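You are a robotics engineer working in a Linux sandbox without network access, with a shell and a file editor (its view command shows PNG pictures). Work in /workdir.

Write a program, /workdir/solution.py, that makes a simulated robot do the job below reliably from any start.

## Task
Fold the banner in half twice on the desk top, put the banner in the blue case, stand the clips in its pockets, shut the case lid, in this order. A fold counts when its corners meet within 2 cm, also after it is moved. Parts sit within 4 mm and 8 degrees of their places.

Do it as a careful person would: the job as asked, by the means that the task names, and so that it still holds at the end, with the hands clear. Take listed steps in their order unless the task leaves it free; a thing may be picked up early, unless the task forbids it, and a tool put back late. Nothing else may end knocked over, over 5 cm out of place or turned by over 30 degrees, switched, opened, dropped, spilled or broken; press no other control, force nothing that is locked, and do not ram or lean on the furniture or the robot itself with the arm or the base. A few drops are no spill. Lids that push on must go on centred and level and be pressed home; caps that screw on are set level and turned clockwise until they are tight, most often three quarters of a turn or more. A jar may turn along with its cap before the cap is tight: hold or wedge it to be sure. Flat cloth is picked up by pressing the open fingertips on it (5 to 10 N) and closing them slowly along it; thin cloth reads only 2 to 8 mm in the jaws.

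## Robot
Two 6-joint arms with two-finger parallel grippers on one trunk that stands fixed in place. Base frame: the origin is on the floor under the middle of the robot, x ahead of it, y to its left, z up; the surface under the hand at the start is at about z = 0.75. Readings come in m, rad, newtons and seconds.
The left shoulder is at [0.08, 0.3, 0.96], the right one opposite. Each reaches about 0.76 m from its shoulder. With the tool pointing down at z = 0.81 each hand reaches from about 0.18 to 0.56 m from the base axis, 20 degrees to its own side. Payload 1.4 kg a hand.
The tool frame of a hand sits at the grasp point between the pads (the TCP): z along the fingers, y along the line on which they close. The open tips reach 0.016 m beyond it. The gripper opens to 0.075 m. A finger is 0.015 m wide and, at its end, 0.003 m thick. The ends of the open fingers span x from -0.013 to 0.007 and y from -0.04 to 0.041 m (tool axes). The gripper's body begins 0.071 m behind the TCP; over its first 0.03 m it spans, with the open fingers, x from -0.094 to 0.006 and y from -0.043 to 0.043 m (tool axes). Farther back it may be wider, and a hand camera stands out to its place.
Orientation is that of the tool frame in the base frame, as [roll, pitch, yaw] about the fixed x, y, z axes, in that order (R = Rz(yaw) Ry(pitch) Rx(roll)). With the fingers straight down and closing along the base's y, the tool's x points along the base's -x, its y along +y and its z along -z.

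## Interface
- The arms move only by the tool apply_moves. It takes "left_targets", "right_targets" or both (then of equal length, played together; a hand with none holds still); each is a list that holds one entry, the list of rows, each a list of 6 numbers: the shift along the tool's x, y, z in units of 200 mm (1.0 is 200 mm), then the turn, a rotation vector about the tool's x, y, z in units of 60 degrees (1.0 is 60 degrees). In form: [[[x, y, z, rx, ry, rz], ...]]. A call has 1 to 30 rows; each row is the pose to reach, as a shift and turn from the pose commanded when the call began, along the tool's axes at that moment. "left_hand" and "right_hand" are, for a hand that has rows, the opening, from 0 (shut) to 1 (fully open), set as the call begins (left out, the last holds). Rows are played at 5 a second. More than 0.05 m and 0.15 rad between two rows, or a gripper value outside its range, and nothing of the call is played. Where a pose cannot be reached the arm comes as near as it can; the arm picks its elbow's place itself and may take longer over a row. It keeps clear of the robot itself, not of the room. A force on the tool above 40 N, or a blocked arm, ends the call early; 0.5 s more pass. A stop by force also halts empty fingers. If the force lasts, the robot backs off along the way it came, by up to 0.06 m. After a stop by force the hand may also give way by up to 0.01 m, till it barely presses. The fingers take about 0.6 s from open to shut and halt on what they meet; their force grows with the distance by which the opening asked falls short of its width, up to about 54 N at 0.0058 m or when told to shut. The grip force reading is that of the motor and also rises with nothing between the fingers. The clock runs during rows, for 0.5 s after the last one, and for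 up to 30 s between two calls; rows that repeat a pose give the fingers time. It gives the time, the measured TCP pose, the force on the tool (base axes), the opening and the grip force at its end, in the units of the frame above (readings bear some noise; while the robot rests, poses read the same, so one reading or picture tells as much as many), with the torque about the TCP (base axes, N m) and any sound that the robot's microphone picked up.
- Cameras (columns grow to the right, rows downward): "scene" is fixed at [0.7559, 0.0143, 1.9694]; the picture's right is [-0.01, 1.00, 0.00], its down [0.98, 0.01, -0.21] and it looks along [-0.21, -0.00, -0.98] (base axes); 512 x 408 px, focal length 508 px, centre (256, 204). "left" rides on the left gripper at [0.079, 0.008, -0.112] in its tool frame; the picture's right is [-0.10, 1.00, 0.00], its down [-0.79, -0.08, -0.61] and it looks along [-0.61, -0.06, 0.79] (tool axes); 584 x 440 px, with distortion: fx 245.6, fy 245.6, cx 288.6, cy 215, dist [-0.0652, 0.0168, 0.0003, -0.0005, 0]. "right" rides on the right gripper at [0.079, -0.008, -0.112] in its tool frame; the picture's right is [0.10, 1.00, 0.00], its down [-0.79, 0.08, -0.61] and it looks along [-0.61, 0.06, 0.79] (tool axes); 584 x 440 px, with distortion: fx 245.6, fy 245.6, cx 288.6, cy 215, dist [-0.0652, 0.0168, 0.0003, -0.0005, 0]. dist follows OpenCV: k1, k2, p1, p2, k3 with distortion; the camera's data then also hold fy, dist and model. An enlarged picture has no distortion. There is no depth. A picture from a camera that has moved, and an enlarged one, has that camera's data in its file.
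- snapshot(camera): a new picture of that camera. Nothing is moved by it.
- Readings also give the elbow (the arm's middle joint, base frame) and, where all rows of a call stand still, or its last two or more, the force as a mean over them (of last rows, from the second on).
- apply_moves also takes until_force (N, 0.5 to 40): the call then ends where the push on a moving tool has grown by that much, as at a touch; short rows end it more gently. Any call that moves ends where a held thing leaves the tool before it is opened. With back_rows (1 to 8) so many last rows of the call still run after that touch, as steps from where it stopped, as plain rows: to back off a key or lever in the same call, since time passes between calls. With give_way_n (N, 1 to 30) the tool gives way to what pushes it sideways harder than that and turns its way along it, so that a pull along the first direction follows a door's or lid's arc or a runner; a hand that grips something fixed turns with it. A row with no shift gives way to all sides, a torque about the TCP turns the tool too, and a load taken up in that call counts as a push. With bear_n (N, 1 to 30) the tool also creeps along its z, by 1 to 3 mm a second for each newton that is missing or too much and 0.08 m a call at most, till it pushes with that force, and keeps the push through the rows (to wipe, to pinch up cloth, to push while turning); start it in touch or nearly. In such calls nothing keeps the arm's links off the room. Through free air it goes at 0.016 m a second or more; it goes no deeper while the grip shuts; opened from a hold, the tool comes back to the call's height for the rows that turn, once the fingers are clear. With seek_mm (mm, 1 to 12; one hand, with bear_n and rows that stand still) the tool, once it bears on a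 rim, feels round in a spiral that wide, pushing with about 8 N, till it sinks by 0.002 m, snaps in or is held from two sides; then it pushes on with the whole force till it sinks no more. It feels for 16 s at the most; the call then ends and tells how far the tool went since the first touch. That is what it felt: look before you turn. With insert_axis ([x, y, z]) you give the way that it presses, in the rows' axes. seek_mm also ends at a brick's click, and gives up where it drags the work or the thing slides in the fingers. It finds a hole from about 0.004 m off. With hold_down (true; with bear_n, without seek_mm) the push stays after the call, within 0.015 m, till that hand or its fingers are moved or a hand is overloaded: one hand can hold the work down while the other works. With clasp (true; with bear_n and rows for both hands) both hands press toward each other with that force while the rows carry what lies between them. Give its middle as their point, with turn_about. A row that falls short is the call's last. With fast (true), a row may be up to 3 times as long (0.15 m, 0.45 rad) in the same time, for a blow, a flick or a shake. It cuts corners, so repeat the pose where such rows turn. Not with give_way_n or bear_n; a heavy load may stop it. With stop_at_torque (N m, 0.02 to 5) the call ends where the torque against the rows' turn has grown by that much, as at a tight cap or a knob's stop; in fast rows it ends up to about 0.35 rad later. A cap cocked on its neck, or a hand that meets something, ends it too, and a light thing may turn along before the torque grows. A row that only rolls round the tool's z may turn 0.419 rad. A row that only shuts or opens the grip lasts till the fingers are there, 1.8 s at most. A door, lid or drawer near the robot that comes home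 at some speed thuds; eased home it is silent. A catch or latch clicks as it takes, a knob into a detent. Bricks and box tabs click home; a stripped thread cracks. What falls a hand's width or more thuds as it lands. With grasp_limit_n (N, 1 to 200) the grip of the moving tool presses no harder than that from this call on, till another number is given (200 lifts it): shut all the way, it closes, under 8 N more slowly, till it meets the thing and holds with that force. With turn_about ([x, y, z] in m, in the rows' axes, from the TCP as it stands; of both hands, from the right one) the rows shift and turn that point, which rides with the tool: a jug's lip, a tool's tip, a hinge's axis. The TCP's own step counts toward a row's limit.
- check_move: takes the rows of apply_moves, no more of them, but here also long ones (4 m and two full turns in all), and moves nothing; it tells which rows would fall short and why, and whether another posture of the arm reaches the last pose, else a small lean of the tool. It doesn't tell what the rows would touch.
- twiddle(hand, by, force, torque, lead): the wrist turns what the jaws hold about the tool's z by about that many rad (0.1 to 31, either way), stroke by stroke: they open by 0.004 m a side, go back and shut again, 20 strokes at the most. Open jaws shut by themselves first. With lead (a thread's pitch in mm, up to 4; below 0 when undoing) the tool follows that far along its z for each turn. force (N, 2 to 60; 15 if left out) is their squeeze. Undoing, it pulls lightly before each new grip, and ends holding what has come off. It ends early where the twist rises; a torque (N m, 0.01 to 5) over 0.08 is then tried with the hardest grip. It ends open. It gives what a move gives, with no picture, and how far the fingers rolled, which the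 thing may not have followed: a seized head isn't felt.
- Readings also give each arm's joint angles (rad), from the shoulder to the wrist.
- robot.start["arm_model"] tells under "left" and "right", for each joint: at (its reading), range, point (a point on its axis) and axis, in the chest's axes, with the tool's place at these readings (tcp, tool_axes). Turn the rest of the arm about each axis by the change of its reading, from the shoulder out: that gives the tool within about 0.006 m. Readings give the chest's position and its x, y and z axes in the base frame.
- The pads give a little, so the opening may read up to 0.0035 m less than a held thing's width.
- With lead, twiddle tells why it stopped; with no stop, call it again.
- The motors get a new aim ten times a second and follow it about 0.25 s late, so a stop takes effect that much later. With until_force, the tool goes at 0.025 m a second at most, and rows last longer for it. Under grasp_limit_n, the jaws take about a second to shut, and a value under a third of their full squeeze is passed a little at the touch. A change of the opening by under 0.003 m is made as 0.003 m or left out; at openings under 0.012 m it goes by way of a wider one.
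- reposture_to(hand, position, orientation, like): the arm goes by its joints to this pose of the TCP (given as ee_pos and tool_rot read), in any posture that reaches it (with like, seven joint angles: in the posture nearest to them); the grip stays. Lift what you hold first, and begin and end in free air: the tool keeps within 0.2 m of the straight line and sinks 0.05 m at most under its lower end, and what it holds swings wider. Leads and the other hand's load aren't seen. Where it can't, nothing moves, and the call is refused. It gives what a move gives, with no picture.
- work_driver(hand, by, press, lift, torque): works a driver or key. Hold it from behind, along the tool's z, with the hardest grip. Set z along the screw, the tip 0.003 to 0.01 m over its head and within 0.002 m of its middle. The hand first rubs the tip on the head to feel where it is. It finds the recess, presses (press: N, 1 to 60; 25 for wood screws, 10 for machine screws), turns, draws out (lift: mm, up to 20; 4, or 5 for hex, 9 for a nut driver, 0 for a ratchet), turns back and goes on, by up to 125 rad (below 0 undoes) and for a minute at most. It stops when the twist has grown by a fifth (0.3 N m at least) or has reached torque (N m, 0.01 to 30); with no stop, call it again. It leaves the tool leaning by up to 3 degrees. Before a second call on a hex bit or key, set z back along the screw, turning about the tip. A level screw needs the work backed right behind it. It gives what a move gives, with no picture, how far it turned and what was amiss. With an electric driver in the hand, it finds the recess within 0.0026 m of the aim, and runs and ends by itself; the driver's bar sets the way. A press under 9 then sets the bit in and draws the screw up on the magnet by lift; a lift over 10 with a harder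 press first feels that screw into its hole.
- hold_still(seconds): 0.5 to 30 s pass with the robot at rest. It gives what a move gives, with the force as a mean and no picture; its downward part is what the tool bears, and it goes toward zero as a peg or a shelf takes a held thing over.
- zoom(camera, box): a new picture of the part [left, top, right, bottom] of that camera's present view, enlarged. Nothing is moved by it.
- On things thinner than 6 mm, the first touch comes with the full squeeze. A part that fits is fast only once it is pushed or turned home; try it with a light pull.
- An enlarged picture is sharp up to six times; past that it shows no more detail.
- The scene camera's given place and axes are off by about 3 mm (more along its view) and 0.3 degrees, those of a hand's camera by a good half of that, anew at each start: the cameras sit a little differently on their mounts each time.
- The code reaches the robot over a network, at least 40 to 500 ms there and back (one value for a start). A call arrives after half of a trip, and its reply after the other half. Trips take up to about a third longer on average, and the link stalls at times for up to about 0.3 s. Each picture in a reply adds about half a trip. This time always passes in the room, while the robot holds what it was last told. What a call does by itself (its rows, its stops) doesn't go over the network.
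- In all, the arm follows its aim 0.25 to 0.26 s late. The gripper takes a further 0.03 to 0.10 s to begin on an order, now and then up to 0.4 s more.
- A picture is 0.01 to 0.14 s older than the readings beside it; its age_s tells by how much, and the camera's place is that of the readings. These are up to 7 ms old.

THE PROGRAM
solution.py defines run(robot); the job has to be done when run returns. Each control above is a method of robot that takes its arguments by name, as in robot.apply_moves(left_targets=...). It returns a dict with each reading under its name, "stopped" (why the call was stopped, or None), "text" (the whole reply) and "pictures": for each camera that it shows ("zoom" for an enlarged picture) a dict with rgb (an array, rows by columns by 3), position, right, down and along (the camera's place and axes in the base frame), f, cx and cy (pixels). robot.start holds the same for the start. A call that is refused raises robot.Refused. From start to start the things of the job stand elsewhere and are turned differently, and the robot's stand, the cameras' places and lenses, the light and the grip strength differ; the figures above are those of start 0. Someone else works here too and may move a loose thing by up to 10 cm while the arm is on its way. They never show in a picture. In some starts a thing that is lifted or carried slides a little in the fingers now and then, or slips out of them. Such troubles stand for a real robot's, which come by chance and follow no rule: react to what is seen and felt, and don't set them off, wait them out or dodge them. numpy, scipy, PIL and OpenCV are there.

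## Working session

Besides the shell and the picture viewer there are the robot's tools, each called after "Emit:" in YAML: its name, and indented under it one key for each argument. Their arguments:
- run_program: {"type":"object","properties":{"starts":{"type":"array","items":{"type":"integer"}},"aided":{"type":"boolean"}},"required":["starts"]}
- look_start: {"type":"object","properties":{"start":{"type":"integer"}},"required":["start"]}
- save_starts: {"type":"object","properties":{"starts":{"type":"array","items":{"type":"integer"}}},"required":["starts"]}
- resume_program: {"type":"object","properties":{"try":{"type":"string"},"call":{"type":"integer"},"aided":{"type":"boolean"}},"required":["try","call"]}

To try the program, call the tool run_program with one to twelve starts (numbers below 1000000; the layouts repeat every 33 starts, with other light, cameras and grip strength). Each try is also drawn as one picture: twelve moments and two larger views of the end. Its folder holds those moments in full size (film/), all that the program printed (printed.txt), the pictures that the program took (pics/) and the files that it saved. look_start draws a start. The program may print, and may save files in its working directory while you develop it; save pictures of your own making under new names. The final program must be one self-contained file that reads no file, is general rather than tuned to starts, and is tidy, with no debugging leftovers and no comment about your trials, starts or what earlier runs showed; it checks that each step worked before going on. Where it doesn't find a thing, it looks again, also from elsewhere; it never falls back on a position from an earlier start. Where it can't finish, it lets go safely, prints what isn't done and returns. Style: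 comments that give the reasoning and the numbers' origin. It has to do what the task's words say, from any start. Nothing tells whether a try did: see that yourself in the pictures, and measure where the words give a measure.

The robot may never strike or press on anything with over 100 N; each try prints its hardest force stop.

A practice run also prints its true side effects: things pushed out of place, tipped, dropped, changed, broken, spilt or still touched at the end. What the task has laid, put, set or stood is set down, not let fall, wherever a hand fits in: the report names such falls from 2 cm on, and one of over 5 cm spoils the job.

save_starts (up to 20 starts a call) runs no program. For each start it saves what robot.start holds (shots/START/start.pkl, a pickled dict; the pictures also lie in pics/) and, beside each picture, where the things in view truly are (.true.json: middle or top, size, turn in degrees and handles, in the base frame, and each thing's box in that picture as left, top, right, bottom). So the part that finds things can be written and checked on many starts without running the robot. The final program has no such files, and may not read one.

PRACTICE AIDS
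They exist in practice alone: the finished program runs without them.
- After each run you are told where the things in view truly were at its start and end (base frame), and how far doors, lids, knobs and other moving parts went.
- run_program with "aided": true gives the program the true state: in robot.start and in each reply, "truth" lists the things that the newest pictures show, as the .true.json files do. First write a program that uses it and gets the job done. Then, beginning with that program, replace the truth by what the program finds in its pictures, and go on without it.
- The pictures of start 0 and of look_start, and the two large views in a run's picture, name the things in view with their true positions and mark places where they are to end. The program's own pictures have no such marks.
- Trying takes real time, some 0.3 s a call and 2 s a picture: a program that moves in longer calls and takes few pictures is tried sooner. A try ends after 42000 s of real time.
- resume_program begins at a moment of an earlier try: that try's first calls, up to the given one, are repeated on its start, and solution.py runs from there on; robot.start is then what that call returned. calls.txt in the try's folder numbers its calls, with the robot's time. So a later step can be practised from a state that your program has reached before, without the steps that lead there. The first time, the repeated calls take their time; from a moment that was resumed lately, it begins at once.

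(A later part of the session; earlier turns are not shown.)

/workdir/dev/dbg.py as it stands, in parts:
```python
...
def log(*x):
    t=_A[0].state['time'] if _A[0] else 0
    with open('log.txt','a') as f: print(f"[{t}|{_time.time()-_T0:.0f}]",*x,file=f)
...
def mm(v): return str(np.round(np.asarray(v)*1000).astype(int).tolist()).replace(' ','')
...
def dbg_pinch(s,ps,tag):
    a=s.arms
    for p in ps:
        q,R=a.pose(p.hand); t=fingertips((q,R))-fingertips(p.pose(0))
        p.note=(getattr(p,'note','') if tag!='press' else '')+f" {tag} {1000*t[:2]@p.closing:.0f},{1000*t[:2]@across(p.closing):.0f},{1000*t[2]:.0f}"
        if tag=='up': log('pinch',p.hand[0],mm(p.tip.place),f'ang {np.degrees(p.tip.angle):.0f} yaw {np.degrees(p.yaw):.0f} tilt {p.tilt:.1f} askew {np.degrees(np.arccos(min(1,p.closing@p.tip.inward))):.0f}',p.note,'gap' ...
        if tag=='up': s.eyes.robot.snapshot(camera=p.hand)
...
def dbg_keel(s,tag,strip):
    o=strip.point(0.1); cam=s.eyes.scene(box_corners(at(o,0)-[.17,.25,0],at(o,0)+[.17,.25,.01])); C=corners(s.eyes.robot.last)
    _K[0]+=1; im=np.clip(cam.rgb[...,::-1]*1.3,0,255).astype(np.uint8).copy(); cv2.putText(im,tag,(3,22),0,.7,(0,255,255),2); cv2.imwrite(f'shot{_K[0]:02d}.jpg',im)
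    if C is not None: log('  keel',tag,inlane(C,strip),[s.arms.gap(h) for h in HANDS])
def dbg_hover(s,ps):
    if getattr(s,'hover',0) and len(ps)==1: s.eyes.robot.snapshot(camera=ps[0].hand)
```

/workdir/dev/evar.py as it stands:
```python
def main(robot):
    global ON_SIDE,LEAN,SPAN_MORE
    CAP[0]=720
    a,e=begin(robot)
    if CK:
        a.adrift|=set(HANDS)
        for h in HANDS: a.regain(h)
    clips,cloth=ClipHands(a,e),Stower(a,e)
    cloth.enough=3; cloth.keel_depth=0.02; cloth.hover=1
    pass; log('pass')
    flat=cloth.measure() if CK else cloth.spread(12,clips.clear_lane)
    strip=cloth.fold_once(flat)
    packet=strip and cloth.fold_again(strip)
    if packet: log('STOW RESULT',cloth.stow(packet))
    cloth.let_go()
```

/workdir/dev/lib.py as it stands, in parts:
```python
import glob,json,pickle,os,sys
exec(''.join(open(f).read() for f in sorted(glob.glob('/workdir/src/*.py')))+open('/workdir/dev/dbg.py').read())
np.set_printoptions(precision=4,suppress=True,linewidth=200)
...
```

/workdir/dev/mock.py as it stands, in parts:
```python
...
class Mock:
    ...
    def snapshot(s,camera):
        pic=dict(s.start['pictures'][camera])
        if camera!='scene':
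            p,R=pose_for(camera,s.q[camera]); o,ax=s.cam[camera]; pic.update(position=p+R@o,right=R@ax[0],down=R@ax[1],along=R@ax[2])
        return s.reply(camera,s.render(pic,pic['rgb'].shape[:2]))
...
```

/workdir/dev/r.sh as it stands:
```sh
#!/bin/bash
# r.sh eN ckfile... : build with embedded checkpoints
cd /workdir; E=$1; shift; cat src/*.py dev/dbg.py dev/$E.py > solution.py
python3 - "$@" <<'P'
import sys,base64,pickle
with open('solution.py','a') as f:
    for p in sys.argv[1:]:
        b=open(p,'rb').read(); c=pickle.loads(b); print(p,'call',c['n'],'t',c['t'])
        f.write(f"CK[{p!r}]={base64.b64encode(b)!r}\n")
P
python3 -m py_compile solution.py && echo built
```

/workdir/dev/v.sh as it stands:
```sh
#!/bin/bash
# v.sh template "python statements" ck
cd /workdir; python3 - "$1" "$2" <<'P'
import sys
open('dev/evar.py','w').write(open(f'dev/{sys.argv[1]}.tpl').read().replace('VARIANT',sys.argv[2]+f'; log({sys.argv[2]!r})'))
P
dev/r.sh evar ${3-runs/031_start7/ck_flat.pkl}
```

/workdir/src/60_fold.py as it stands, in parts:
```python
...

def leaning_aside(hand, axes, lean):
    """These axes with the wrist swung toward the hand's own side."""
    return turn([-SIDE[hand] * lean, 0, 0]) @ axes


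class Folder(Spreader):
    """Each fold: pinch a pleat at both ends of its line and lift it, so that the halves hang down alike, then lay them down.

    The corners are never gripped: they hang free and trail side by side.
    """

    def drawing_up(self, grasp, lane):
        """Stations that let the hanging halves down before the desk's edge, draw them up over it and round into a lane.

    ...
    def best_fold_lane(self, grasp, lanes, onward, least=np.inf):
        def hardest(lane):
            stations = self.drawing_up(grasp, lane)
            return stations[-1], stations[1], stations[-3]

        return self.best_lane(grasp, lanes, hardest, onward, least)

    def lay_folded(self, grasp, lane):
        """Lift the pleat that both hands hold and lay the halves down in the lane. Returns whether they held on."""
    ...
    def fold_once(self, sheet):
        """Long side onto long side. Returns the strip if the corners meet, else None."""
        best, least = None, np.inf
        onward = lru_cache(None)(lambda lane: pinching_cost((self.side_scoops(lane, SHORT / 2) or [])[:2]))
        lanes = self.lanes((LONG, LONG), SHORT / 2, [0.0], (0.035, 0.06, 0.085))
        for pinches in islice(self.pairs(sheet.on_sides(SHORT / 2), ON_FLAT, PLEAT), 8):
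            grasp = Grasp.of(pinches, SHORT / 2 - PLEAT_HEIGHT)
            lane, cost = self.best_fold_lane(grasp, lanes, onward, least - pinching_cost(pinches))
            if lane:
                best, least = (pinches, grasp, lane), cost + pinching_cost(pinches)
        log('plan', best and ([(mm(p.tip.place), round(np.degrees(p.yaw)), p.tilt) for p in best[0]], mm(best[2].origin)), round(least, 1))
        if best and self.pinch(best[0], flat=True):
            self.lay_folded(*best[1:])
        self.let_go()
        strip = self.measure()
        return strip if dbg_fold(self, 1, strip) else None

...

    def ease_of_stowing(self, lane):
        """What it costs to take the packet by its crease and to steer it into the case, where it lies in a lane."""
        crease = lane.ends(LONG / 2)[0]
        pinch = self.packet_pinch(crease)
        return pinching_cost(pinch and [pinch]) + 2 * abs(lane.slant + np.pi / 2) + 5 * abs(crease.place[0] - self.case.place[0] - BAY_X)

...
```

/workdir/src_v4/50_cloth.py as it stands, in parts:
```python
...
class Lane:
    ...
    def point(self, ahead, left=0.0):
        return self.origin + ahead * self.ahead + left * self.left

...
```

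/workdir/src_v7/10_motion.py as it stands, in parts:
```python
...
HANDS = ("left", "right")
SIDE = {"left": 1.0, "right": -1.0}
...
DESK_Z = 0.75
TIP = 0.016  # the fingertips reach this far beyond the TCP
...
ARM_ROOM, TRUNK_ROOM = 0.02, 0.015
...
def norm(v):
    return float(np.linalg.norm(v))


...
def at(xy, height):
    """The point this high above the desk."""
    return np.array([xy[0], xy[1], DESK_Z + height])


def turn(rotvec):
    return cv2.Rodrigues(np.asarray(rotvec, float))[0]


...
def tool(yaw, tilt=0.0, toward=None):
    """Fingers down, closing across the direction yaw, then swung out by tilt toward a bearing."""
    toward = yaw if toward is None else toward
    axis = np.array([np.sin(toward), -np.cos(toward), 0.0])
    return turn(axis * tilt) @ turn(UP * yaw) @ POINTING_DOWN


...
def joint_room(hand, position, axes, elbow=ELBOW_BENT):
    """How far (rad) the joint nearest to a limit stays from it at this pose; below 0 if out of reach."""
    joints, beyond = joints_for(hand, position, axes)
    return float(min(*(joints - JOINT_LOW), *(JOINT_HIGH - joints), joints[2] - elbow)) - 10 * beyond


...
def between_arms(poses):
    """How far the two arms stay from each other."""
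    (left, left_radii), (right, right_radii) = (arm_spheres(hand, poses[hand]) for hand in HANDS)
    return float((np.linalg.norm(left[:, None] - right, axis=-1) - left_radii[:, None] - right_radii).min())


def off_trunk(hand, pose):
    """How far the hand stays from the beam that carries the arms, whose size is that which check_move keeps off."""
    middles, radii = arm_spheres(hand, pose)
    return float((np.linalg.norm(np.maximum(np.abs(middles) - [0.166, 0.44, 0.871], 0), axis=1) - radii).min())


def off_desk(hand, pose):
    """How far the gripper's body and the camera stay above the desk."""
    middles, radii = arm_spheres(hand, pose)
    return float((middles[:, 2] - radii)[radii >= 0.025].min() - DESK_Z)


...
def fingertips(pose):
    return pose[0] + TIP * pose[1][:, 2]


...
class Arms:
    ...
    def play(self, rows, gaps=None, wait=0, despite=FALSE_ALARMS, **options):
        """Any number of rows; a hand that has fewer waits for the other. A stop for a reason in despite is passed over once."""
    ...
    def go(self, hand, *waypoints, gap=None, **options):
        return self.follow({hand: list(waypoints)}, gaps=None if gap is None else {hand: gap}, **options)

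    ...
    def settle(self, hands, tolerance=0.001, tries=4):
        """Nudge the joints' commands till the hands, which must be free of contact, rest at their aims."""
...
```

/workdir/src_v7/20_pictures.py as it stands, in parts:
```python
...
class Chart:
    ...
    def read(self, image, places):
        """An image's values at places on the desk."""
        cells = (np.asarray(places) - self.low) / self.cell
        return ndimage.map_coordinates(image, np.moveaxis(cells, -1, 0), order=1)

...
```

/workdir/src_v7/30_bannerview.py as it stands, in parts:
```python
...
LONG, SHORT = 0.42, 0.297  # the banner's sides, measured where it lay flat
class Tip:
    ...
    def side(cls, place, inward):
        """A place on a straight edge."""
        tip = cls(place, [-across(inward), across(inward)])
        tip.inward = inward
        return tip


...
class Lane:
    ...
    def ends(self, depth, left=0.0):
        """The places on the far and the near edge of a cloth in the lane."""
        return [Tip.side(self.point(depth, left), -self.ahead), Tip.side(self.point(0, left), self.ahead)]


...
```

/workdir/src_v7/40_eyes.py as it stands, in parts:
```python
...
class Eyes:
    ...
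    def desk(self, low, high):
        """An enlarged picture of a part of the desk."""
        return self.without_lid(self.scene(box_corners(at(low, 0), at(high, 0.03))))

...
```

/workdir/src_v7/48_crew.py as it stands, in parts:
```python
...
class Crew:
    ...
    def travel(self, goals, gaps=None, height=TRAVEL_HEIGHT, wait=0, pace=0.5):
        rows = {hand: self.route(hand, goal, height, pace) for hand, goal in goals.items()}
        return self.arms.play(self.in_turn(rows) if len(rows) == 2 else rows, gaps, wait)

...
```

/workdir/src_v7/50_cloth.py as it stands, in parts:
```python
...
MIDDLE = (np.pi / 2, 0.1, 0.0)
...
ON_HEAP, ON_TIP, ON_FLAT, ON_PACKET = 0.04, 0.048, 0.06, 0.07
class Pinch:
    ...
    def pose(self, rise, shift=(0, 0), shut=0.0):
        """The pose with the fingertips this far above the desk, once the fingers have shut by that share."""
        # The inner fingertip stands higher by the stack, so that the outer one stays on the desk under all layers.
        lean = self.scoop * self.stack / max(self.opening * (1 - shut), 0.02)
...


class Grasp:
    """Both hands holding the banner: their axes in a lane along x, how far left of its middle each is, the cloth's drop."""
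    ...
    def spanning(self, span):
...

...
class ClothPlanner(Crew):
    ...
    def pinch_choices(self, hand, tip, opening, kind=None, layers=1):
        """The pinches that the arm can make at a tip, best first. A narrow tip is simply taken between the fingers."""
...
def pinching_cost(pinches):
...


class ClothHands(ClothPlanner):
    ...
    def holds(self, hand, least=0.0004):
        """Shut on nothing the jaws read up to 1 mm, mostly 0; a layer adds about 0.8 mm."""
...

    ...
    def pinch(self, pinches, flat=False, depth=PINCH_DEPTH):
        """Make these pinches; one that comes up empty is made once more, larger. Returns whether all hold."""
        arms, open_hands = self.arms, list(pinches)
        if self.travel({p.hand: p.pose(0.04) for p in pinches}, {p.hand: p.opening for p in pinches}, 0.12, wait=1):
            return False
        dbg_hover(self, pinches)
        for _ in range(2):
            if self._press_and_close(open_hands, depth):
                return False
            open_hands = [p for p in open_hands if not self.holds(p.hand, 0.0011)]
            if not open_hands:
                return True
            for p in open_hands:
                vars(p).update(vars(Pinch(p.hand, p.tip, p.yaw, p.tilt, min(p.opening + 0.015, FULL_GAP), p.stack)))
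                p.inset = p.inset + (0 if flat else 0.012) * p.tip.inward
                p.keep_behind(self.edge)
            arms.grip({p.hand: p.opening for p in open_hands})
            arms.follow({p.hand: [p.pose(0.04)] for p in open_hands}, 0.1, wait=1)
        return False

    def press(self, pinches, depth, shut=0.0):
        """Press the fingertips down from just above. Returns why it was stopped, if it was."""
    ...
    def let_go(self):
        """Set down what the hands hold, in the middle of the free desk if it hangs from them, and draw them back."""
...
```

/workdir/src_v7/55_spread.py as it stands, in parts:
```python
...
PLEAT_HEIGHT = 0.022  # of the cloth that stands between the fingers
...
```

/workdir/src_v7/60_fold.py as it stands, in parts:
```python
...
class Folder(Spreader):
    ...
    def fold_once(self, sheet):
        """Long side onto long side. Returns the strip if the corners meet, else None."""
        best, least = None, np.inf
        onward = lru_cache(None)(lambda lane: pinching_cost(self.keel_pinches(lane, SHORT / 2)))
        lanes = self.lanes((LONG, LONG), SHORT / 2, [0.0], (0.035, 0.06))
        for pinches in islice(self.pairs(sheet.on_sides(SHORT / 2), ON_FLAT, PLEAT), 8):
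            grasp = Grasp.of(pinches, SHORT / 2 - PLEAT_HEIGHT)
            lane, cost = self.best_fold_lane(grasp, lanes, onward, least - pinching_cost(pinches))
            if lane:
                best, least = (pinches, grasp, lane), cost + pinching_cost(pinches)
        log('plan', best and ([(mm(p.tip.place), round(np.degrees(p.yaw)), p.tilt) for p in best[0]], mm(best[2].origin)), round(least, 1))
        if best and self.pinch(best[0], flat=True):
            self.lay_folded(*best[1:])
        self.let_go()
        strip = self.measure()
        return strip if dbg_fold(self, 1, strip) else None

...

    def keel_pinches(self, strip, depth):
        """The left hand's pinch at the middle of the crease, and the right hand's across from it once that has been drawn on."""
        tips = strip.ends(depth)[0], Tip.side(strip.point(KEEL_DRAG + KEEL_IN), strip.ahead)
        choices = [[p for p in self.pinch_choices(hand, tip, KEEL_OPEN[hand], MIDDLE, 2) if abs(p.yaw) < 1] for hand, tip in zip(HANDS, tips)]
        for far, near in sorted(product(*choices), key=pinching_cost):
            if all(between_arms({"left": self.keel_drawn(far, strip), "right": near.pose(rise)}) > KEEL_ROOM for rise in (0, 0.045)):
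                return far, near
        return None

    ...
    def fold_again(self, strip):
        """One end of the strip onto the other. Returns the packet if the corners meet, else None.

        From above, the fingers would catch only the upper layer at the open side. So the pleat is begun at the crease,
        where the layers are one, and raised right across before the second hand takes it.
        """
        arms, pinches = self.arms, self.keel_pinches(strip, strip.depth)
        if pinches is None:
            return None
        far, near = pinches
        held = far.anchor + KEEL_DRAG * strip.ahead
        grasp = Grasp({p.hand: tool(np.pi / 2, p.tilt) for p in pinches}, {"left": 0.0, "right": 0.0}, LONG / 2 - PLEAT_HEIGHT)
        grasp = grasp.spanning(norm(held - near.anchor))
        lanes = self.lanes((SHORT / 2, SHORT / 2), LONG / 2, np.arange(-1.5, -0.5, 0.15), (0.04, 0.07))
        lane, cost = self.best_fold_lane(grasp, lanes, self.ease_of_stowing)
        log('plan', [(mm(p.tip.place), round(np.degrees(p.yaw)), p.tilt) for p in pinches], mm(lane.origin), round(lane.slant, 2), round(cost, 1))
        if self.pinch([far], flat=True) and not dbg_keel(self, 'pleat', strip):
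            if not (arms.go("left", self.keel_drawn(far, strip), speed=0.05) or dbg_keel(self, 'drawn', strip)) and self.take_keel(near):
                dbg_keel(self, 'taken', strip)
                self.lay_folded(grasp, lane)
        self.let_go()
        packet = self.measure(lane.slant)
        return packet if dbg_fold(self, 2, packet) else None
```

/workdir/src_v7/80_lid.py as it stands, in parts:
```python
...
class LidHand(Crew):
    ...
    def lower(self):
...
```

View /workdir/v/a.png

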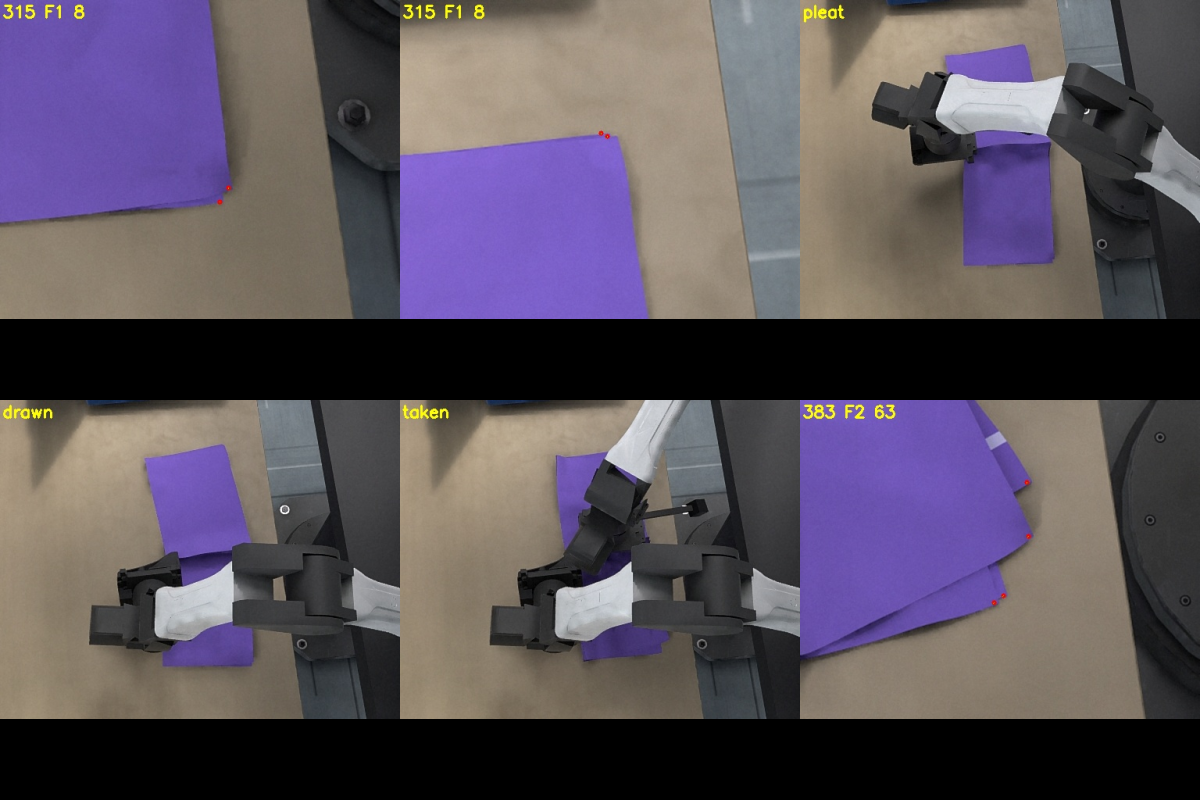

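```bash
cd /workdir; python3 - <<'P'
import cv2,numpy as np
fs=['033_start7/pics/248_left.png','033_start7/pics/253_right.png','033_start7/pics/261_right.png','032_start7/shot03.jpg','033_start7/shot03.jpg','034_start7/shot03.jpg']
ims=[cv2.resize(cv2.imread('runs/'+f),(584,440)) for f in fs]
ims=[np.clip(i*(1.5 if k<3 else 1.1),0,255).astype(np.uint8) for k,i in enumerate(ims)]
cv2.imwrite('v/a.png',np.vstack([np.hstack(ims[:3]),np.hstack(ims[3:])]))
P
diff <(sed -n '/^# Folding/,/^# Putting the banner/p' runs/033_start7/solution.py) src_v7/60_fold.py | head -80
```

```text
0a1
> # ---------------------------------------------------------------------------------------------
5,6c6,7
< KEEL_IN, KEEL_OPEN = 0.004, dict.fromkeys(HANDS, ON_FLAT)
< KEEL_DRAG = 0.05  # drawn this far by the middle of its crease, the strip's halves swing back and raise a ridge between them
---
> KEEL_IN, KEEL_OPEN, KEEL_ROOM, KEEL_HIGH, KEEL_RISE = 0.004, {'left': ON_FLAT, 'right': 0.066}, 0.008, 0.012, 0.005
> KEEL_DRAG = 0.04  # drawn this far by the middle of its crease, the strip's halves swing back and raise a ridge between them
46,48c47,50
<         # Straight up at first, so that neither half is rolled over on the desk.
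<         lifted = {hand: fingertips_at(hand, at(fingertips(arms.aim[hand]), 0.8 * grasp.drop), arms.aim[hand][1]) for hand in HANDS}
<         if not (self.carry([lifted], 0.12) and self.hang(grasp, *stations[0]) and self.carry([arms.aim], wait=5)):
---
>         # Up on the spot at first, so that neither half is rolled over on the desk.
>         spot = self.hands_lane()
>         if not (self.hang(grasp, Lane(spot.origin, 0.3 * spot.slant), 0, 0.8 * grasp.drop, 0.12)
>                 and self.hang(grasp, *stations[0]) and self.carry([arms.aim], wait=5)):
81,82c83,110
<         choices = [[p for p in self.pinch_choices(hand, tip, KEEL_OPEN[hand], PLEAT, 2) if abs(p.yaw) < 1] for hand, tip in zip(HANDS, tips)]
<         return [pinches[0] for pinches in choices] if all(choices) else None
---
>         choices = [[p for p in self.pinch_choices(hand, tip, KEEL_OPEN[hand], MIDDLE, 2) if abs(p.yaw) < 1] for hand, tip in zip(HANDS, tips)]
>         for far, near in sorted(product(*choices), key=pinching_cost):
>             if all(between_arms({"left": self.keel_drawn(far, strip), "right": near.pose(rise)}) > KEEL_ROOM for rise in (0, 0.045)):
>                 return far, near
>         return None
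> 
>     @staticmethod
>     def keel_drawn(far, strip):
>         return far.pose(KEEL_HIGH, KEEL_DRAG * strip.ahead, 1)
> 
>     def take_keel(self, pinch):
>         """Shut the fingers on the ridge just above the flat cloth: pressing, they would slide the upper layer over the lower."""
>         arms, hand = self.arms, pinch.hand
>         # It comes in from the side, under the other arm.
>         if self.travel({hand: pinch.pose(0.045, (0, -0.12))}, {hand: pinch.opening}, 0.1) or arms.go(hand, pinch.pose(0.045), speed=0.14, wait=1):
>             return False
>         dbg_hover(self, [pinch])
>         if self.press([pinch], 0.014):
>             return False
>         dbg_pinch(self, [pinch], 'press')
>         floor = fingertips(arms.pose(hand))[2] - DESK_Z
>         arms.go(hand, pinch.pose(floor + KEEL_RISE), speed=0.05)
>         arms.settle([hand], 0.002)
>         dbg_pinch(self, [pinch], 'risen'); dbg_hover(self, [pinch])
>         for share in (1 / 3, 2 / 3, 1):
>             arms.grip({hand: pinch.opening * (1 - share)}, grasp_limit_n=30, despite=("left the tool",))
>         dbg_pinch(self, [pinch], 'up')
>         return self.holds(hand, 0.0011)
101,102c129
<         # So near each other, the hands have to lean apart.
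<         grasp = Grasp({hand: tool(np.pi / 2, -0.45 * SIDE[hand]) for hand in HANDS}, {"left": 0.0, "right": 0.0}, LONG / 2 - PLEAT_HEIGHT)
---
>         grasp = Grasp({p.hand: tool(np.pi / 2, p.tilt) for p in pinches}, {"left": 0.0, "right": 0.0}, LONG / 2 - PLEAT_HEIGHT)
106,108c133
<         asides = [fingertips_at("left", at(held, 0.012), leaning_aside("left", far.pose(0)[1], lean)) for lean in np.arange(0, 1.0, 0.1)]
<         aside = max(asides, key=lambda pose: round(min(ARM_ROOM + 0.005, *(between_arms({"left": pose, "right": near.pose(rise)}) for rise in (0, 0.05, 0.1))), 3))
<         log('plan', [(mm(p.tip.place), round(np.degrees(p.yaw)), p.tilt) for p in pinches], mm(lane.origin), round(lane.slant, 2), round(cost, 1), 'aside', [pose is aside for pose in asides].index(True))
---
>         log('plan', [(mm(p.tip.place), round(np.degrees(p.yaw)), p.tilt) for p in pinches], mm(lane.origin), round(lane.slant, 2), round(cost, 1))
110,111c135
<             drawn = far.pose(0.01, KEEL_DRAG * strip.ahead, 1)
<             if not (arms.go("left", drawn, aside, speed=[0.05, 0.15]) or dbg_keel(self, 'drawn', strip)) and self.pinch([near], True, self.keel_depth):
---
>             if not (arms.go("left", self.keel_drawn(far, strip), speed=0.05) or dbg_keel(self, 'drawn', strip)) and self.take_keel(near):
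117,118d140
< # ---------------------------------------------------------------------------------------------
< # Putting the banner in the case
```

View /workdir/v/a.png

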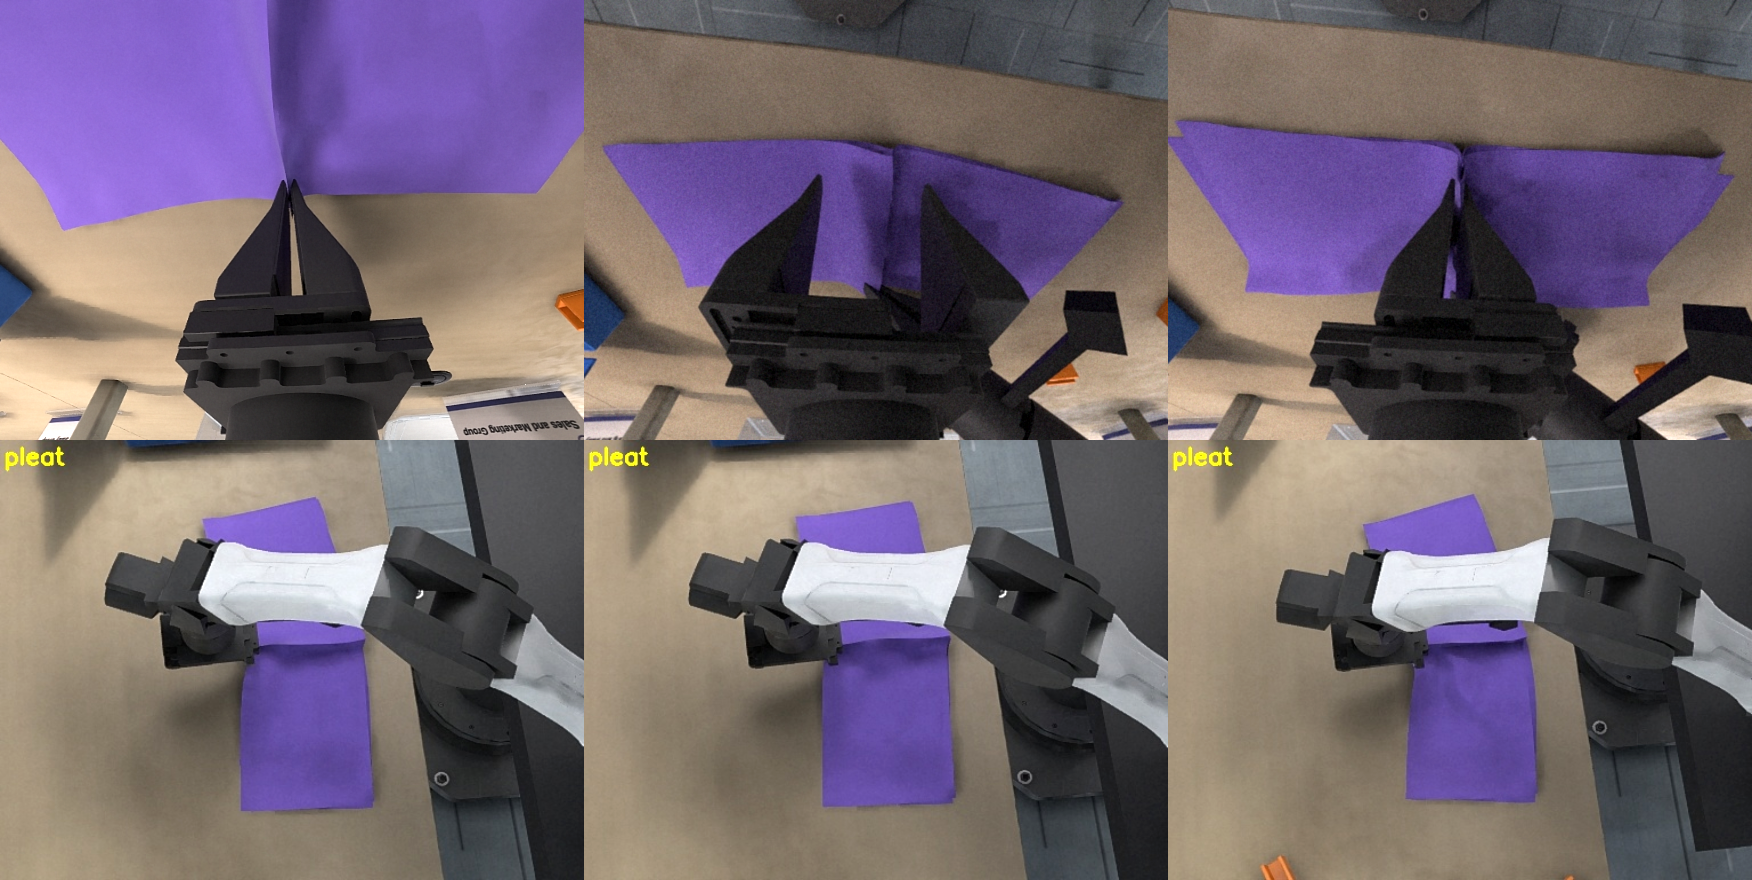

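```bash
cd /workdir; diff -r src src_v7 | grep -v "^[<>]" ; diff src/50_cloth.py src_v7/50_cloth.py; cp src_v7/60_fold.py src/60_fold.py
python3 - <<'P'
import re
s=open('src/60_fold.py').read()
a=s.index('KEEL_IN, KEEL_OPEN'); b=s.index('def leaning_aside')
s=s[:a]+'''CREASE_IN = -0.007  # added to a pleat's inset, this puts the fingers onto the crease itself
KEEL_IN, KEEL_OPEN, KEEL_ROOM, KEEL_HIGH, KEEL_RISE = 0.004, {'left': ON_FLAT, 'right': 0.06}, 0.008, 0.015, 0.006
KEEL_DRAG = 0.008  # drawn this far by the middle of its crease, the strip's halves swing back and raise a ridge between them


'''+s[b:]
s=s.replace('tips = strip.ends(depth)[0], Tip','tips = strip.ends(depth - CREASE_IN)[0], Tip')
a=s.index("        if self.press([pinch], 0.014):"); b=s.index("        arms.settle([hand], 0.002)")
s=s[:a]+'''        for height in np.arange(0.022, -0.025, -0.005):
            if arms.go(hand, pinch.pose(height), speed=0.1):
                return False
            floor = fingertips(arms.pose(hand))[2] - DESK_Z
            log('   floor', mm(height), mm(fingertips(arms.pose(hand)) - fingertips(pinch.pose(0))))
            if floor > height + 0.007:
                break
        dbg_pinch(self, [pinch], 'press')
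        arms.go(hand, pinch.pose(floor + KEEL_RISE), speed=0.05)
'''+s[b:]
s=s.replace("arms.settle([hand], 0.002)","arms.settle([hand], 0.0015)")
open('src/60_fold.py','w').write(s)
P
sed -i 's/global ON_SIDE,LEAN,SPAN_MORE/global CREASE_IN,KEEL_IN,KEEL_HIGH,KEEL_RISE,KEEL_DRAG/' dev/e25.tpl
dev/v.sh e25 "pass" ""; CLOTH=1 timeout 300 python3 dev/mock.py 7 3 2>&1 | tail -30 | cut -c1-220
```

```text
diff -r src/60_fold.py src_v7/60_fold.py
6c6,7
---
61,62c62,63
---
79,92c80,110
---
103c121,122
---
105,106c124,125
---
108,111c127,130
---
114,117c133,137
---
built
[174.7|19]    floor 17 [1,1,20]
[175.6|19]    floor 12 [1,1,15]
[176.5|19]    floor 7 [1,1,10]
[177.4|19]    floor 2 [1,1,5]
[178.3|19]    floor -3 [1,1,0]
[179.2|19]    floor -8 [1,1,-5]
[180.1|19]    floor -13 [1,1,-10]
[180.1|19] MOCK low right 0.75
[181.0|19]    floor -18 [1,1,-15]
[181.0|19] MOCK low right 0.745
[181.9|19]    floor -23 [1,1,-20]
[181.9|19] MOCK low right 0.75
[186.6|19] pinch r [331,167] ang 180 yaw -0 tilt 0.8 askew 90  press 1,-1,-20 risen 1,-0,-13 up 1,-0,-13 gap 0.002
[186.6|20]   keel taken [[1,-209,4],[1,-209,4],[0,211,4],[0,211,4]] [0.002, 0.002]
[195.7|20]    still [[109,-346,-223],[109,-346,-223],[109,74,-223],[109,74,-223]] span 121
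[208.7|20]    down [[51,-102,-10],[51,-102,-10],[-368,-72,-10],[-368,-72,-10]] span 120
[215.3|21] sheet [404,202] -1.5 w 148 d [206,206,206,206,206] ext [206,149] corners [('1', 90), ('1', 90)] A 0.031
[215.3|21] FOLD2 true 0 [[0,-74,4],[0,-74,4],[0,-74,4],[0,-74,4]]
[215.3|21] checkpoint fold2 158
[215.3|21] case [435,-315] [ -0. 105.] 1.0
[215.3|21] STOW ('[419,-3]', 0)
[226.0|22] pinch r [419,-3] ang 180 yaw 4 tilt 0.0 askew 0  press 0,-0,-20 shut 34,1,-23 up 34,1,22 gap 0.002
[226.0|22]    lifted [[23,-92,-25],[23,-92,-25],[23,-92,-25],[23,-92,-25]] [0,0,0,0]
[232.9|22]    over [[23,-92,-25],[23,-92,-25],[23,-92,-25],[23,-92,-25]] [0,0,0,0]
[240.2|23] case [435,-315] [ -0. 105.] 0.92
[240.2|23] STOWED x [-45,105] y [-93,108]
[240.2|23] FOLD3 true 0 [[391,-415,4],[391,-415,4],[391,-415,4],[391,-415,4]]
[240.2|23] checkpoint fold3 179
[240.2|23] STOW RESULT True
```

```bash
cd /workdir; sed -i 's/\[0.0\], (0.035, 0.06))/[0.0], (0.07, 0.1))/' src/60_fold.py; dev/v.sh e25 "cloth.stow=lambda p:0"
```

```text
runs/031_start7/ck_flat.pkl call 381 t 614.2
built
```

Emit:
resume_program:
  try: "031_start7"
  call: 175
  aided: true

```text
start 7: the program ran to its end; ended at 362 s after 61 calls; force stops 0; side effects: none; picture: runs/037_start7/film.png
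truly, at the start (base frame, m): banner middle [0.59, 0.12, 0.768], its own corners [[0.455, 0.172, 0.764], [0.521, 0.113, 0.752], [0.703, 0.124, 0.751], [0.7, 0.203, 0.751]], 29% lying open; desk top top [0.535, 0.01, 0.75], turned -90.0 degrees; banner case top [0.466, -0.315, 0.754], turned -90.0 degrees; orange banner clip middle [0.304, 0.394, 0.765], turned 3.0 degrees; orange banner clip middle [0.606, 0.417, 0.765], turned -67.0 degrees; orange banner clip middle [0.298, 0.315, 0.765], turned -77.0 degrees; orange banner clip middle [0.426, 0.386, 0.765], turned 152.0 degrees; case lid middle [0.601, -0.315, 0.924], turned to 105.0 degrees (shut 0.0, open 105.0); blue case middle [0.435, -0.315, 0.772], turned -90.0 degrees
truly, at the end (base frame, m): banner middle [0.421, 0.16, 0.753], its own corners [[0.351, 0.34, 0.751], [0.352, 0.344, 0.751], [0.358, -0.029, 0.751], [0.356, -0.025, 0.751]], 45% lying open; desk top top [0.535, 0.01, 0.75], turned -90.0 degrees; banner case top [0.466, -0.315, 0.754], turned -90.0 degrees; orange banner clip middle [0.304, 0.467, 0.765], turned 37.0 degrees; orange banner clip middle [0.606, 0.417, 0.765], turned -67.0 degrees; orange banner clip middle [0.374, 0.471, 0.765], turned 30.0 degrees; orange banner clip middle [0.446, 0.475, 0.765], turned -154.0 degrees; case lid middle [0.601, -0.315, 0.924], turned to 105.0 degrees (shut 0.0, open 105.0); blue case middle [0.435, -0.315, 0.772], turned -90.0 degrees
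truly, parts that move: case lid turns from 0 (shut) to 105 (open) degrees: 105 at the start, 105 to 105 on the way, 105 at the end; right cable flap turns from 0 (shut) to 100 (open) degrees: -0 at the start, -0 to -0 on the way, -0 at the end
```

```bash
cd /workdir; cut -c1-240 runs/037_start7/log.txt; ls runs/037_start7/pics | grep png | tr '\n' ' '
```

```text
[0|1] restored 381 614.2 278.4
[280.5|5] cloth.stow=lambda p:0
[280.5|9] sheet [300,150] -0.04 w 416 d [256,255,256,256,258] ext [259,416] corners [('4', 91), ('3', 89)] A 0.106
[280.5|10] plan ([('[458,352]', 86, 0), ('[440,-61]', 88, 0)], '[333,138]') 10.4
[296.2|113] pinch l [458,352] ang 180 yaw 86 tilt 0.0 askew 90  press 2,-1,-2 shut -1,-1,-3 up -2,1,26 gap 0.002
[296.2|116] pinch r [440,-61] ang 180 yaw 88 tilt 0.0 askew 90  press 0,-2,3 shut -4,-1,3 up -1,-2,21 gap 0.002
[303.3|164]    still [[2,205,-132],[14,205,-131],[19,-208,-134],[4,-206,-135]] span 380
[308.2|202]    down [[-126,203,-12],[-122,207,-12],[-117,-210,-12],[-120,-207,-12]] span 378
[316.5|238] sheet [334,137] 0.0 w 417 d [146,146,146,147,145] ext [148,418] corners [('5', 90), ('5', 88)] A 0.061
[316.5|238] FOLD1 true 6 top-bottom l,r ['[4,4,0]', '[-3,4,0]'] [[1,204,1],[5,208,1],[9,-209,1],[6,-205,1]]
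[316.5|238] checkpoint fold1 406
[316.5|243] plan [('[487,137]', 0, 0), ('[346,137]', 0, 0.75)] [407,202] -1.5 1.2
[332.9|347] pinch l [487,137] ang 180 yaw 0 tilt 0.0 askew 90  press 0,-0,-1 shut -5,0,-1 up -1,-0,23 gap 0.0017
[332.9|353]   keel pleat [[16,195,1],[18,199,1],[29,-198,1],[26,-194,1]] [0.0017, 0.0403]
[334.8|366]   keel drawn [[15,193,1],[17,198,1],[29,-196,1],[26,-192,1]] [0.0017, 0.0403]
[341.4|418]    floor 22 [8,-17,27]
[342.4|427]    floor 17 [1,-1,20]
[343.4|435]    floor 12 [1,0,16]
[344.3|443]    floor 7 [2,1,15]
[354.7|540] pinch r [346,137] ang 180 yaw 0 tilt 0.8 askew 90  press 1,-2,15 risen 0,1,20 up -0,1,20 gap 0.0
[360.8|578] sheet [424,344] -1.55 w 145 d [374,372,372,372,373] ext [375,151] corners [('2', 89), ('1', 93)] A 0.054
[360.8|578] FOLD2 true 373 [[3,-73,1],[-1,-72,1],[372,-72,1],[368,-74,1]]
[360.8|578] checkpoint fold2 441
210_zoom.png 213_zoom.png 214_zoom.png 223_left.png 224_right.png 228_scene.png 230_scene.png 235_zoom.png 236_zoom.png 237_zoom.png 238_zoom.png 240_left.png 248_left.png 249_zoom.png 251_zoom.png 254_right.png 265_right.png 269_right.png 272_zoom.png 273_zoom.png 275_zoom.png 
```

```bash
cd /workdir; python3 - <<'P'
import cv2,numpy as np
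fs=['pics/248_left.png','pics/254_right.png','pics/265_right.png','pics/269_right.png']
ims=[cv2.imread('runs/037_start7/'+f) for f in fs]
ims=[cv2.resize(np.clip(i*1.6,0,255).astype(np.uint8)[60:330,130:460],None,fx=2,fy=2) for k,i in enumerate(ims)]
cv2.imwrite('v/a.png',np.vstack([np.hstack(ims[:2]),np.hstack(ims[2:])]))
P
```

```text
(no output)
```

View /workdir/v/a.png

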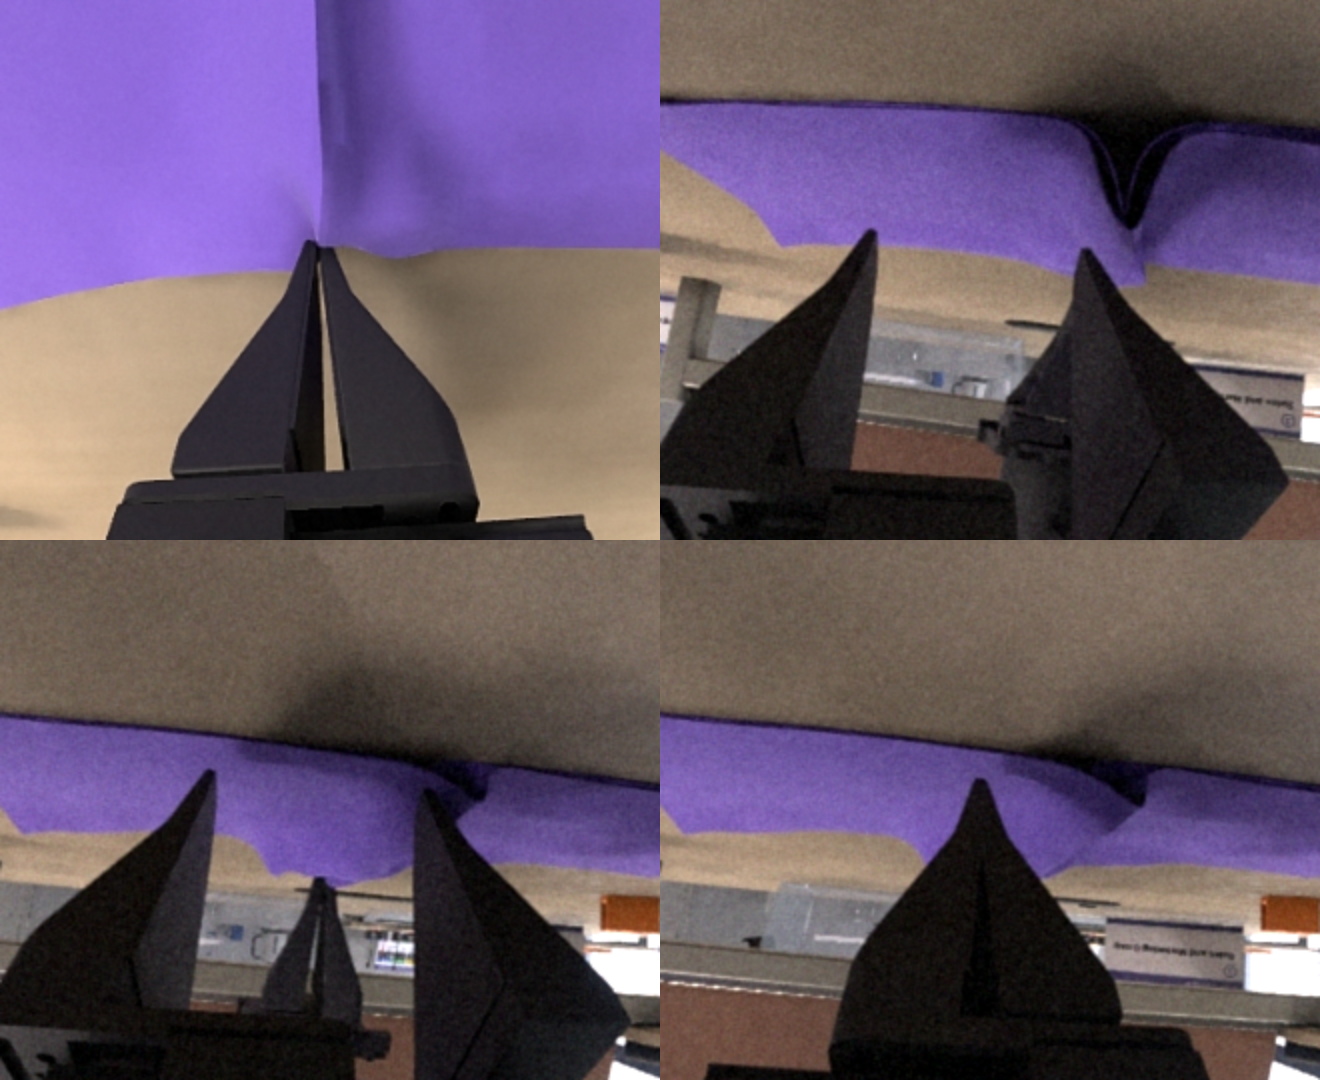

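```bash
cd /workdir; python3 - <<'P'
s=open('src/60_fold.py').read()
a=s.index('CREASE_IN = '); b=s.index('class Folder')
s=s[:a]+'''CREASE_IN = -0.007  # added to a pleat's inset, this puts the fingers onto the crease itself
KEEL_IN, KEEL_OPEN, KEEL_HIGH, KEEL_RISE = 0.02, 0.06, 0.015, 0.005
KEEL_DRAG = 0.008  # drawn this far by the middle of its crease, the strip's halves swing back and raise a ridge between them


def leaning_aside(hand, axes, lean):
    """These axes with the wrist swung toward the hand's own side."""
    return turn([-SIDE[hand] * lean, 0, 0]) @ axes


class Keel:
    """The ridge across the strip's middle: the left hand raises it at the crease and makes way, the right takes its open end."""

    def __init__(self, strip, pinch, tilt, leans):
        self.pinch, self.tilt, self.place = pinch, tilt, strip.point(KEEL_IN)
        self.held = pinch.anchor + KEEL_DRAG * strip.ahead
        self.axes = {"left": leaning_aside("left", pinch.pose(0)[1], leans[0]), "right": leaning_aside("right", tool(strip.slant, tilt), leans[1])}
        self.cost = pinch.cost + 0.5 * leans[0] + 1.5 * leans[1] + abs(tilt - 0.3)

    def holding(self):
        axes = self.axes["left"]
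        return at(self.held, KEEL_HIGH) - TIP * axes[:, 2], axes

    def taking(self, height, opening=KEEL_OPEN):
        """The right hand's pose with the lowest corner of its fingertips this far above the desk."""
        axes = self.axes["right"]
        return at(self.place, height + opening / 2 * abs(axes[2, 1]) + 0.007 * abs(axes[2, 0])) - TIP * axes[:, 2], axes

    def grasp(self):
        # So near each other, the hands have to lean apart.
        axes = {"left": tool(np.pi / 2, min(self.pinch.tilt, -0.3)), "right": tool(np.pi / 2, max(self.tilt, 0.45))}
        return Grasp(axes, dict.fromkeys(HANDS, 0.0), LONG / 2 - PLEAT_HEIGHT).spanning(norm(self.held - self.place))


'''+s[b:]
s=s.replace("pinching_cost(self.keel_pinches(lane, SHORT / 2)))","pinching_cost(self.keels(lane, SHORT / 2)))")
s=s.replace('[0.0], (0.07, 0.1))','[0.0], (0.035, 0.06))')
a=s.index('    def keel_pinches'); b=s.index('    def ease_of_stowing')
s=s[:a]+'''    def keels(self, strip, depth):
        """The best way to take a strip of this depth by its middle, in a list that is empty if there is none."""
        def can_hold(hand, pose):
            return joint_room(hand, *pose) > 0.08 and off_trunk(hand, pose) > TRUNK_ROOM and off_desk(hand, pose) > 0.008

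        def can_take(keel):
            left, rights = keel.holding(), [keel.taking(height) for height in (0.1, 0.05, -0.01)]
            return (can_hold("left", left) and can_hold("right", rights[1]) and can_hold("right", rights[2])
                    and all(between_arms({"left": left, "right": right}) > ARM_ROOM + 0.005 for right in rights))

        pinches = [p for p in self.pinch_choices("left", strip.ends(depth - CREASE_IN)[0], ON_FLAT, MIDDLE, 2) if abs(p.yaw) < 1]
        ways = product(pinches[:1], (0, 0.15, 0.3, 0.45), product(np.arange(0, 0.91, 0.15), np.arange(0, 0.61, 0.1)))
        return list(islice(filter(can_take, sorted((Keel(strip, *way) for way in ways), key=lambda keel: keel.cost)), 1))

    def take_keel(self, keel):
        """Shut the fingers on the ridge just above the flat cloth: pressing, they would slide the upper layer over the lower."""
        arms = self.arms
        if self.travel({"right": keel.taking(0.04)}, {"right": KEEL_OPEN}, 0.11, wait=1):
            return False
        arms.settle(["right"], 0.003)
        dbg_hover(self, "right"); log('   hover', mm(arms.pose("right")[0] - arms.aim["right"][0]))
        for height in np.arange(0.014, -0.03, -0.005):
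            if arms.go("right", keel.taking(height), speed=0.1):
                return False
            lag = arms.pose("right")[0][2] - arms.aim["right"][0][2]
            log('   floor', mm(height), mm(arms.pose("right")[0] - arms.aim["right"][0]))
            if lag > 0.007:
                break
        height += lag + KEEL_RISE
        arms.go("right", keel.taking(height), speed=0.05)
        arms.settle(["right"], 0.0015)
        dbg_hover(self, "right"); log('   risen', mm(arms.pose("right")[0] - arms.aim["right"][0]))
        for opening in np.array([2, 1, 0]) * KEEL_OPEN / 3:
            arms.play({"right": [keel.taking(height, opening)]}, {"right": opening}, grasp_limit_n=30, despite=("left the tool",))
        dbg_hover(self, "right"); log('   shut', mm(arms.pose("right")[0] - arms.aim["right"][0]))
        return self.holds("right", 0.0011)

'''+s[b:]
a=s.index('        arms, pinches = self.arms, self.keel_pinches'); b=s.index('        self.let_go()\n        packet')
s=s[:a]+'''        keels = self.keels(strip, strip.depth)
        if not keels:
            return None
        keel, grasp = keels[0], keels[0].grasp()
        lanes = self.lanes((SHORT / 2, SHORT / 2), LONG / 2, np.arange(-1.5, -0.5, 0.15), (0.04, 0.07))
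        lane, cost = self.best_fold_lane(grasp, lanes, self.ease_of_stowing)
        log('plan', mm(keel.held), keel.pinch.tilt, mm(keel.place), keel.tilt, [round(float(np.arcsin(keel.axes[h][1, 2])), 2) for h in HANDS], mm(lane.origin), round(lane.slant, 2), round(cost, 1))
        if self.pinch([keel.pinch], flat=True) and not dbg_keel(self, 'pleat', strip):
            if not (self.arms.go("left", keel.holding(), speed=0.15) or dbg_keel(self, 'drawn', strip)) and self.take_keel(keel):
                dbg_keel(self, 'taken', strip)
                self.lay_folded(grasp, lane)
'''+s[b:]
open('src/60_fold.py','w').write(s)
s=open('src/50_cloth.py').read()
s=s.replace("        dbg_hover(self, pinches)\n","")
open('src/50_cloth.py','w').write(s)
s=open('dev/dbg.py').read()
a=s.index('def dbg_hover')
s=s[:a]+'''def dbg_hover(s,hand):
    s.eyes.robot.snapshot(camera=hand)
'''
open('dev/dbg.py','w').write(s)
P
dev/v.sh e25 "pass" ""; CLOTH=1 timeout 300 python3 dev/mock.py 7 3 2>&1 | grep -v "floor\|MOCK low" | tail -22 | cut -c1-220
```

```text
built
[165.8|21]   keel pleat [[1,-209,4],[1,-209,4],[0,211,4],[0,211,4]] [0.002, 0.04]
[168.7|22]   keel drawn [[1,-209,4],[1,-209,4],[0,211,4],[0,211,4]] [0.002, 0.04]
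[173.3|22]    hover [0,0,0]
[184.5|22]    risen [0,-1,-1]
[187.4|22]    shut [0,1,2]
[187.4|22]   keel taken [[1,-209,4],[1,-209,4],[0,211,4],[0,211,4]] [0.002, 0.002]
[197.5|22]    still [[110,-343,-224],[110,-343,-224],[110,77,-224],[110,77,-224]] span 130
[209.3|22]    down [[46,-107,-9],[46,-107,-9],[-364,-15,-9],[-364,-15,-9]] span 127
[215.3|23] sheet [372,208] -1.35 w 148 d [206,205,206,205,205] ext [206,149] corners [('1', 90), ('1', 90)] A 0.031
[215.3|23] FOLD2 true 0 [[-1,-74,4],[-1,-74,4],[-1,-74,4],[-1,-74,4]]
[215.3|23] checkpoint fold2 157
[215.3|24] case [435,-315] [ -0. 105.] 1.0
[215.3|24] STOW ('[417,8]', 0)
[225.8|24] pinch r [417,8] ang 180 yaw 13 tilt 0.0 askew 0  press 0,-0,-20 shut 34,1,-23 up 34,1,22 gap 0.002
[225.8|24]    lifted [[23,-92,-25],[23,-92,-25],[23,-92,-25],[23,-92,-25]] [0,0,0,0]
[234.0|24]    over [[23,-92,-25],[23,-92,-25],[23,-92,-25],[23,-92,-25]] [0,0,0,0]
[241.3|25] case [435,-315] [ -0. 105.] 0.92
[241.3|25] STOWED x [-45,105] y [-93,108]
[241.3|25] FOLD3 true 0 [[391,-415,4],[391,-415,4],[391,-415,4],[391,-415,4]]
[241.3|25] checkpoint fold3 178
[241.3|25] STOW RESULT True
```

```bash
cd /workdir; grep -h "plan" /tmp/mock*/log.txt log.txt 2>/dev/null | tail -2; dev/v.sh e25 "pass"
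```

```text
runs/031_start7/ck_flat.pkl call 381 t 614.2
built
```

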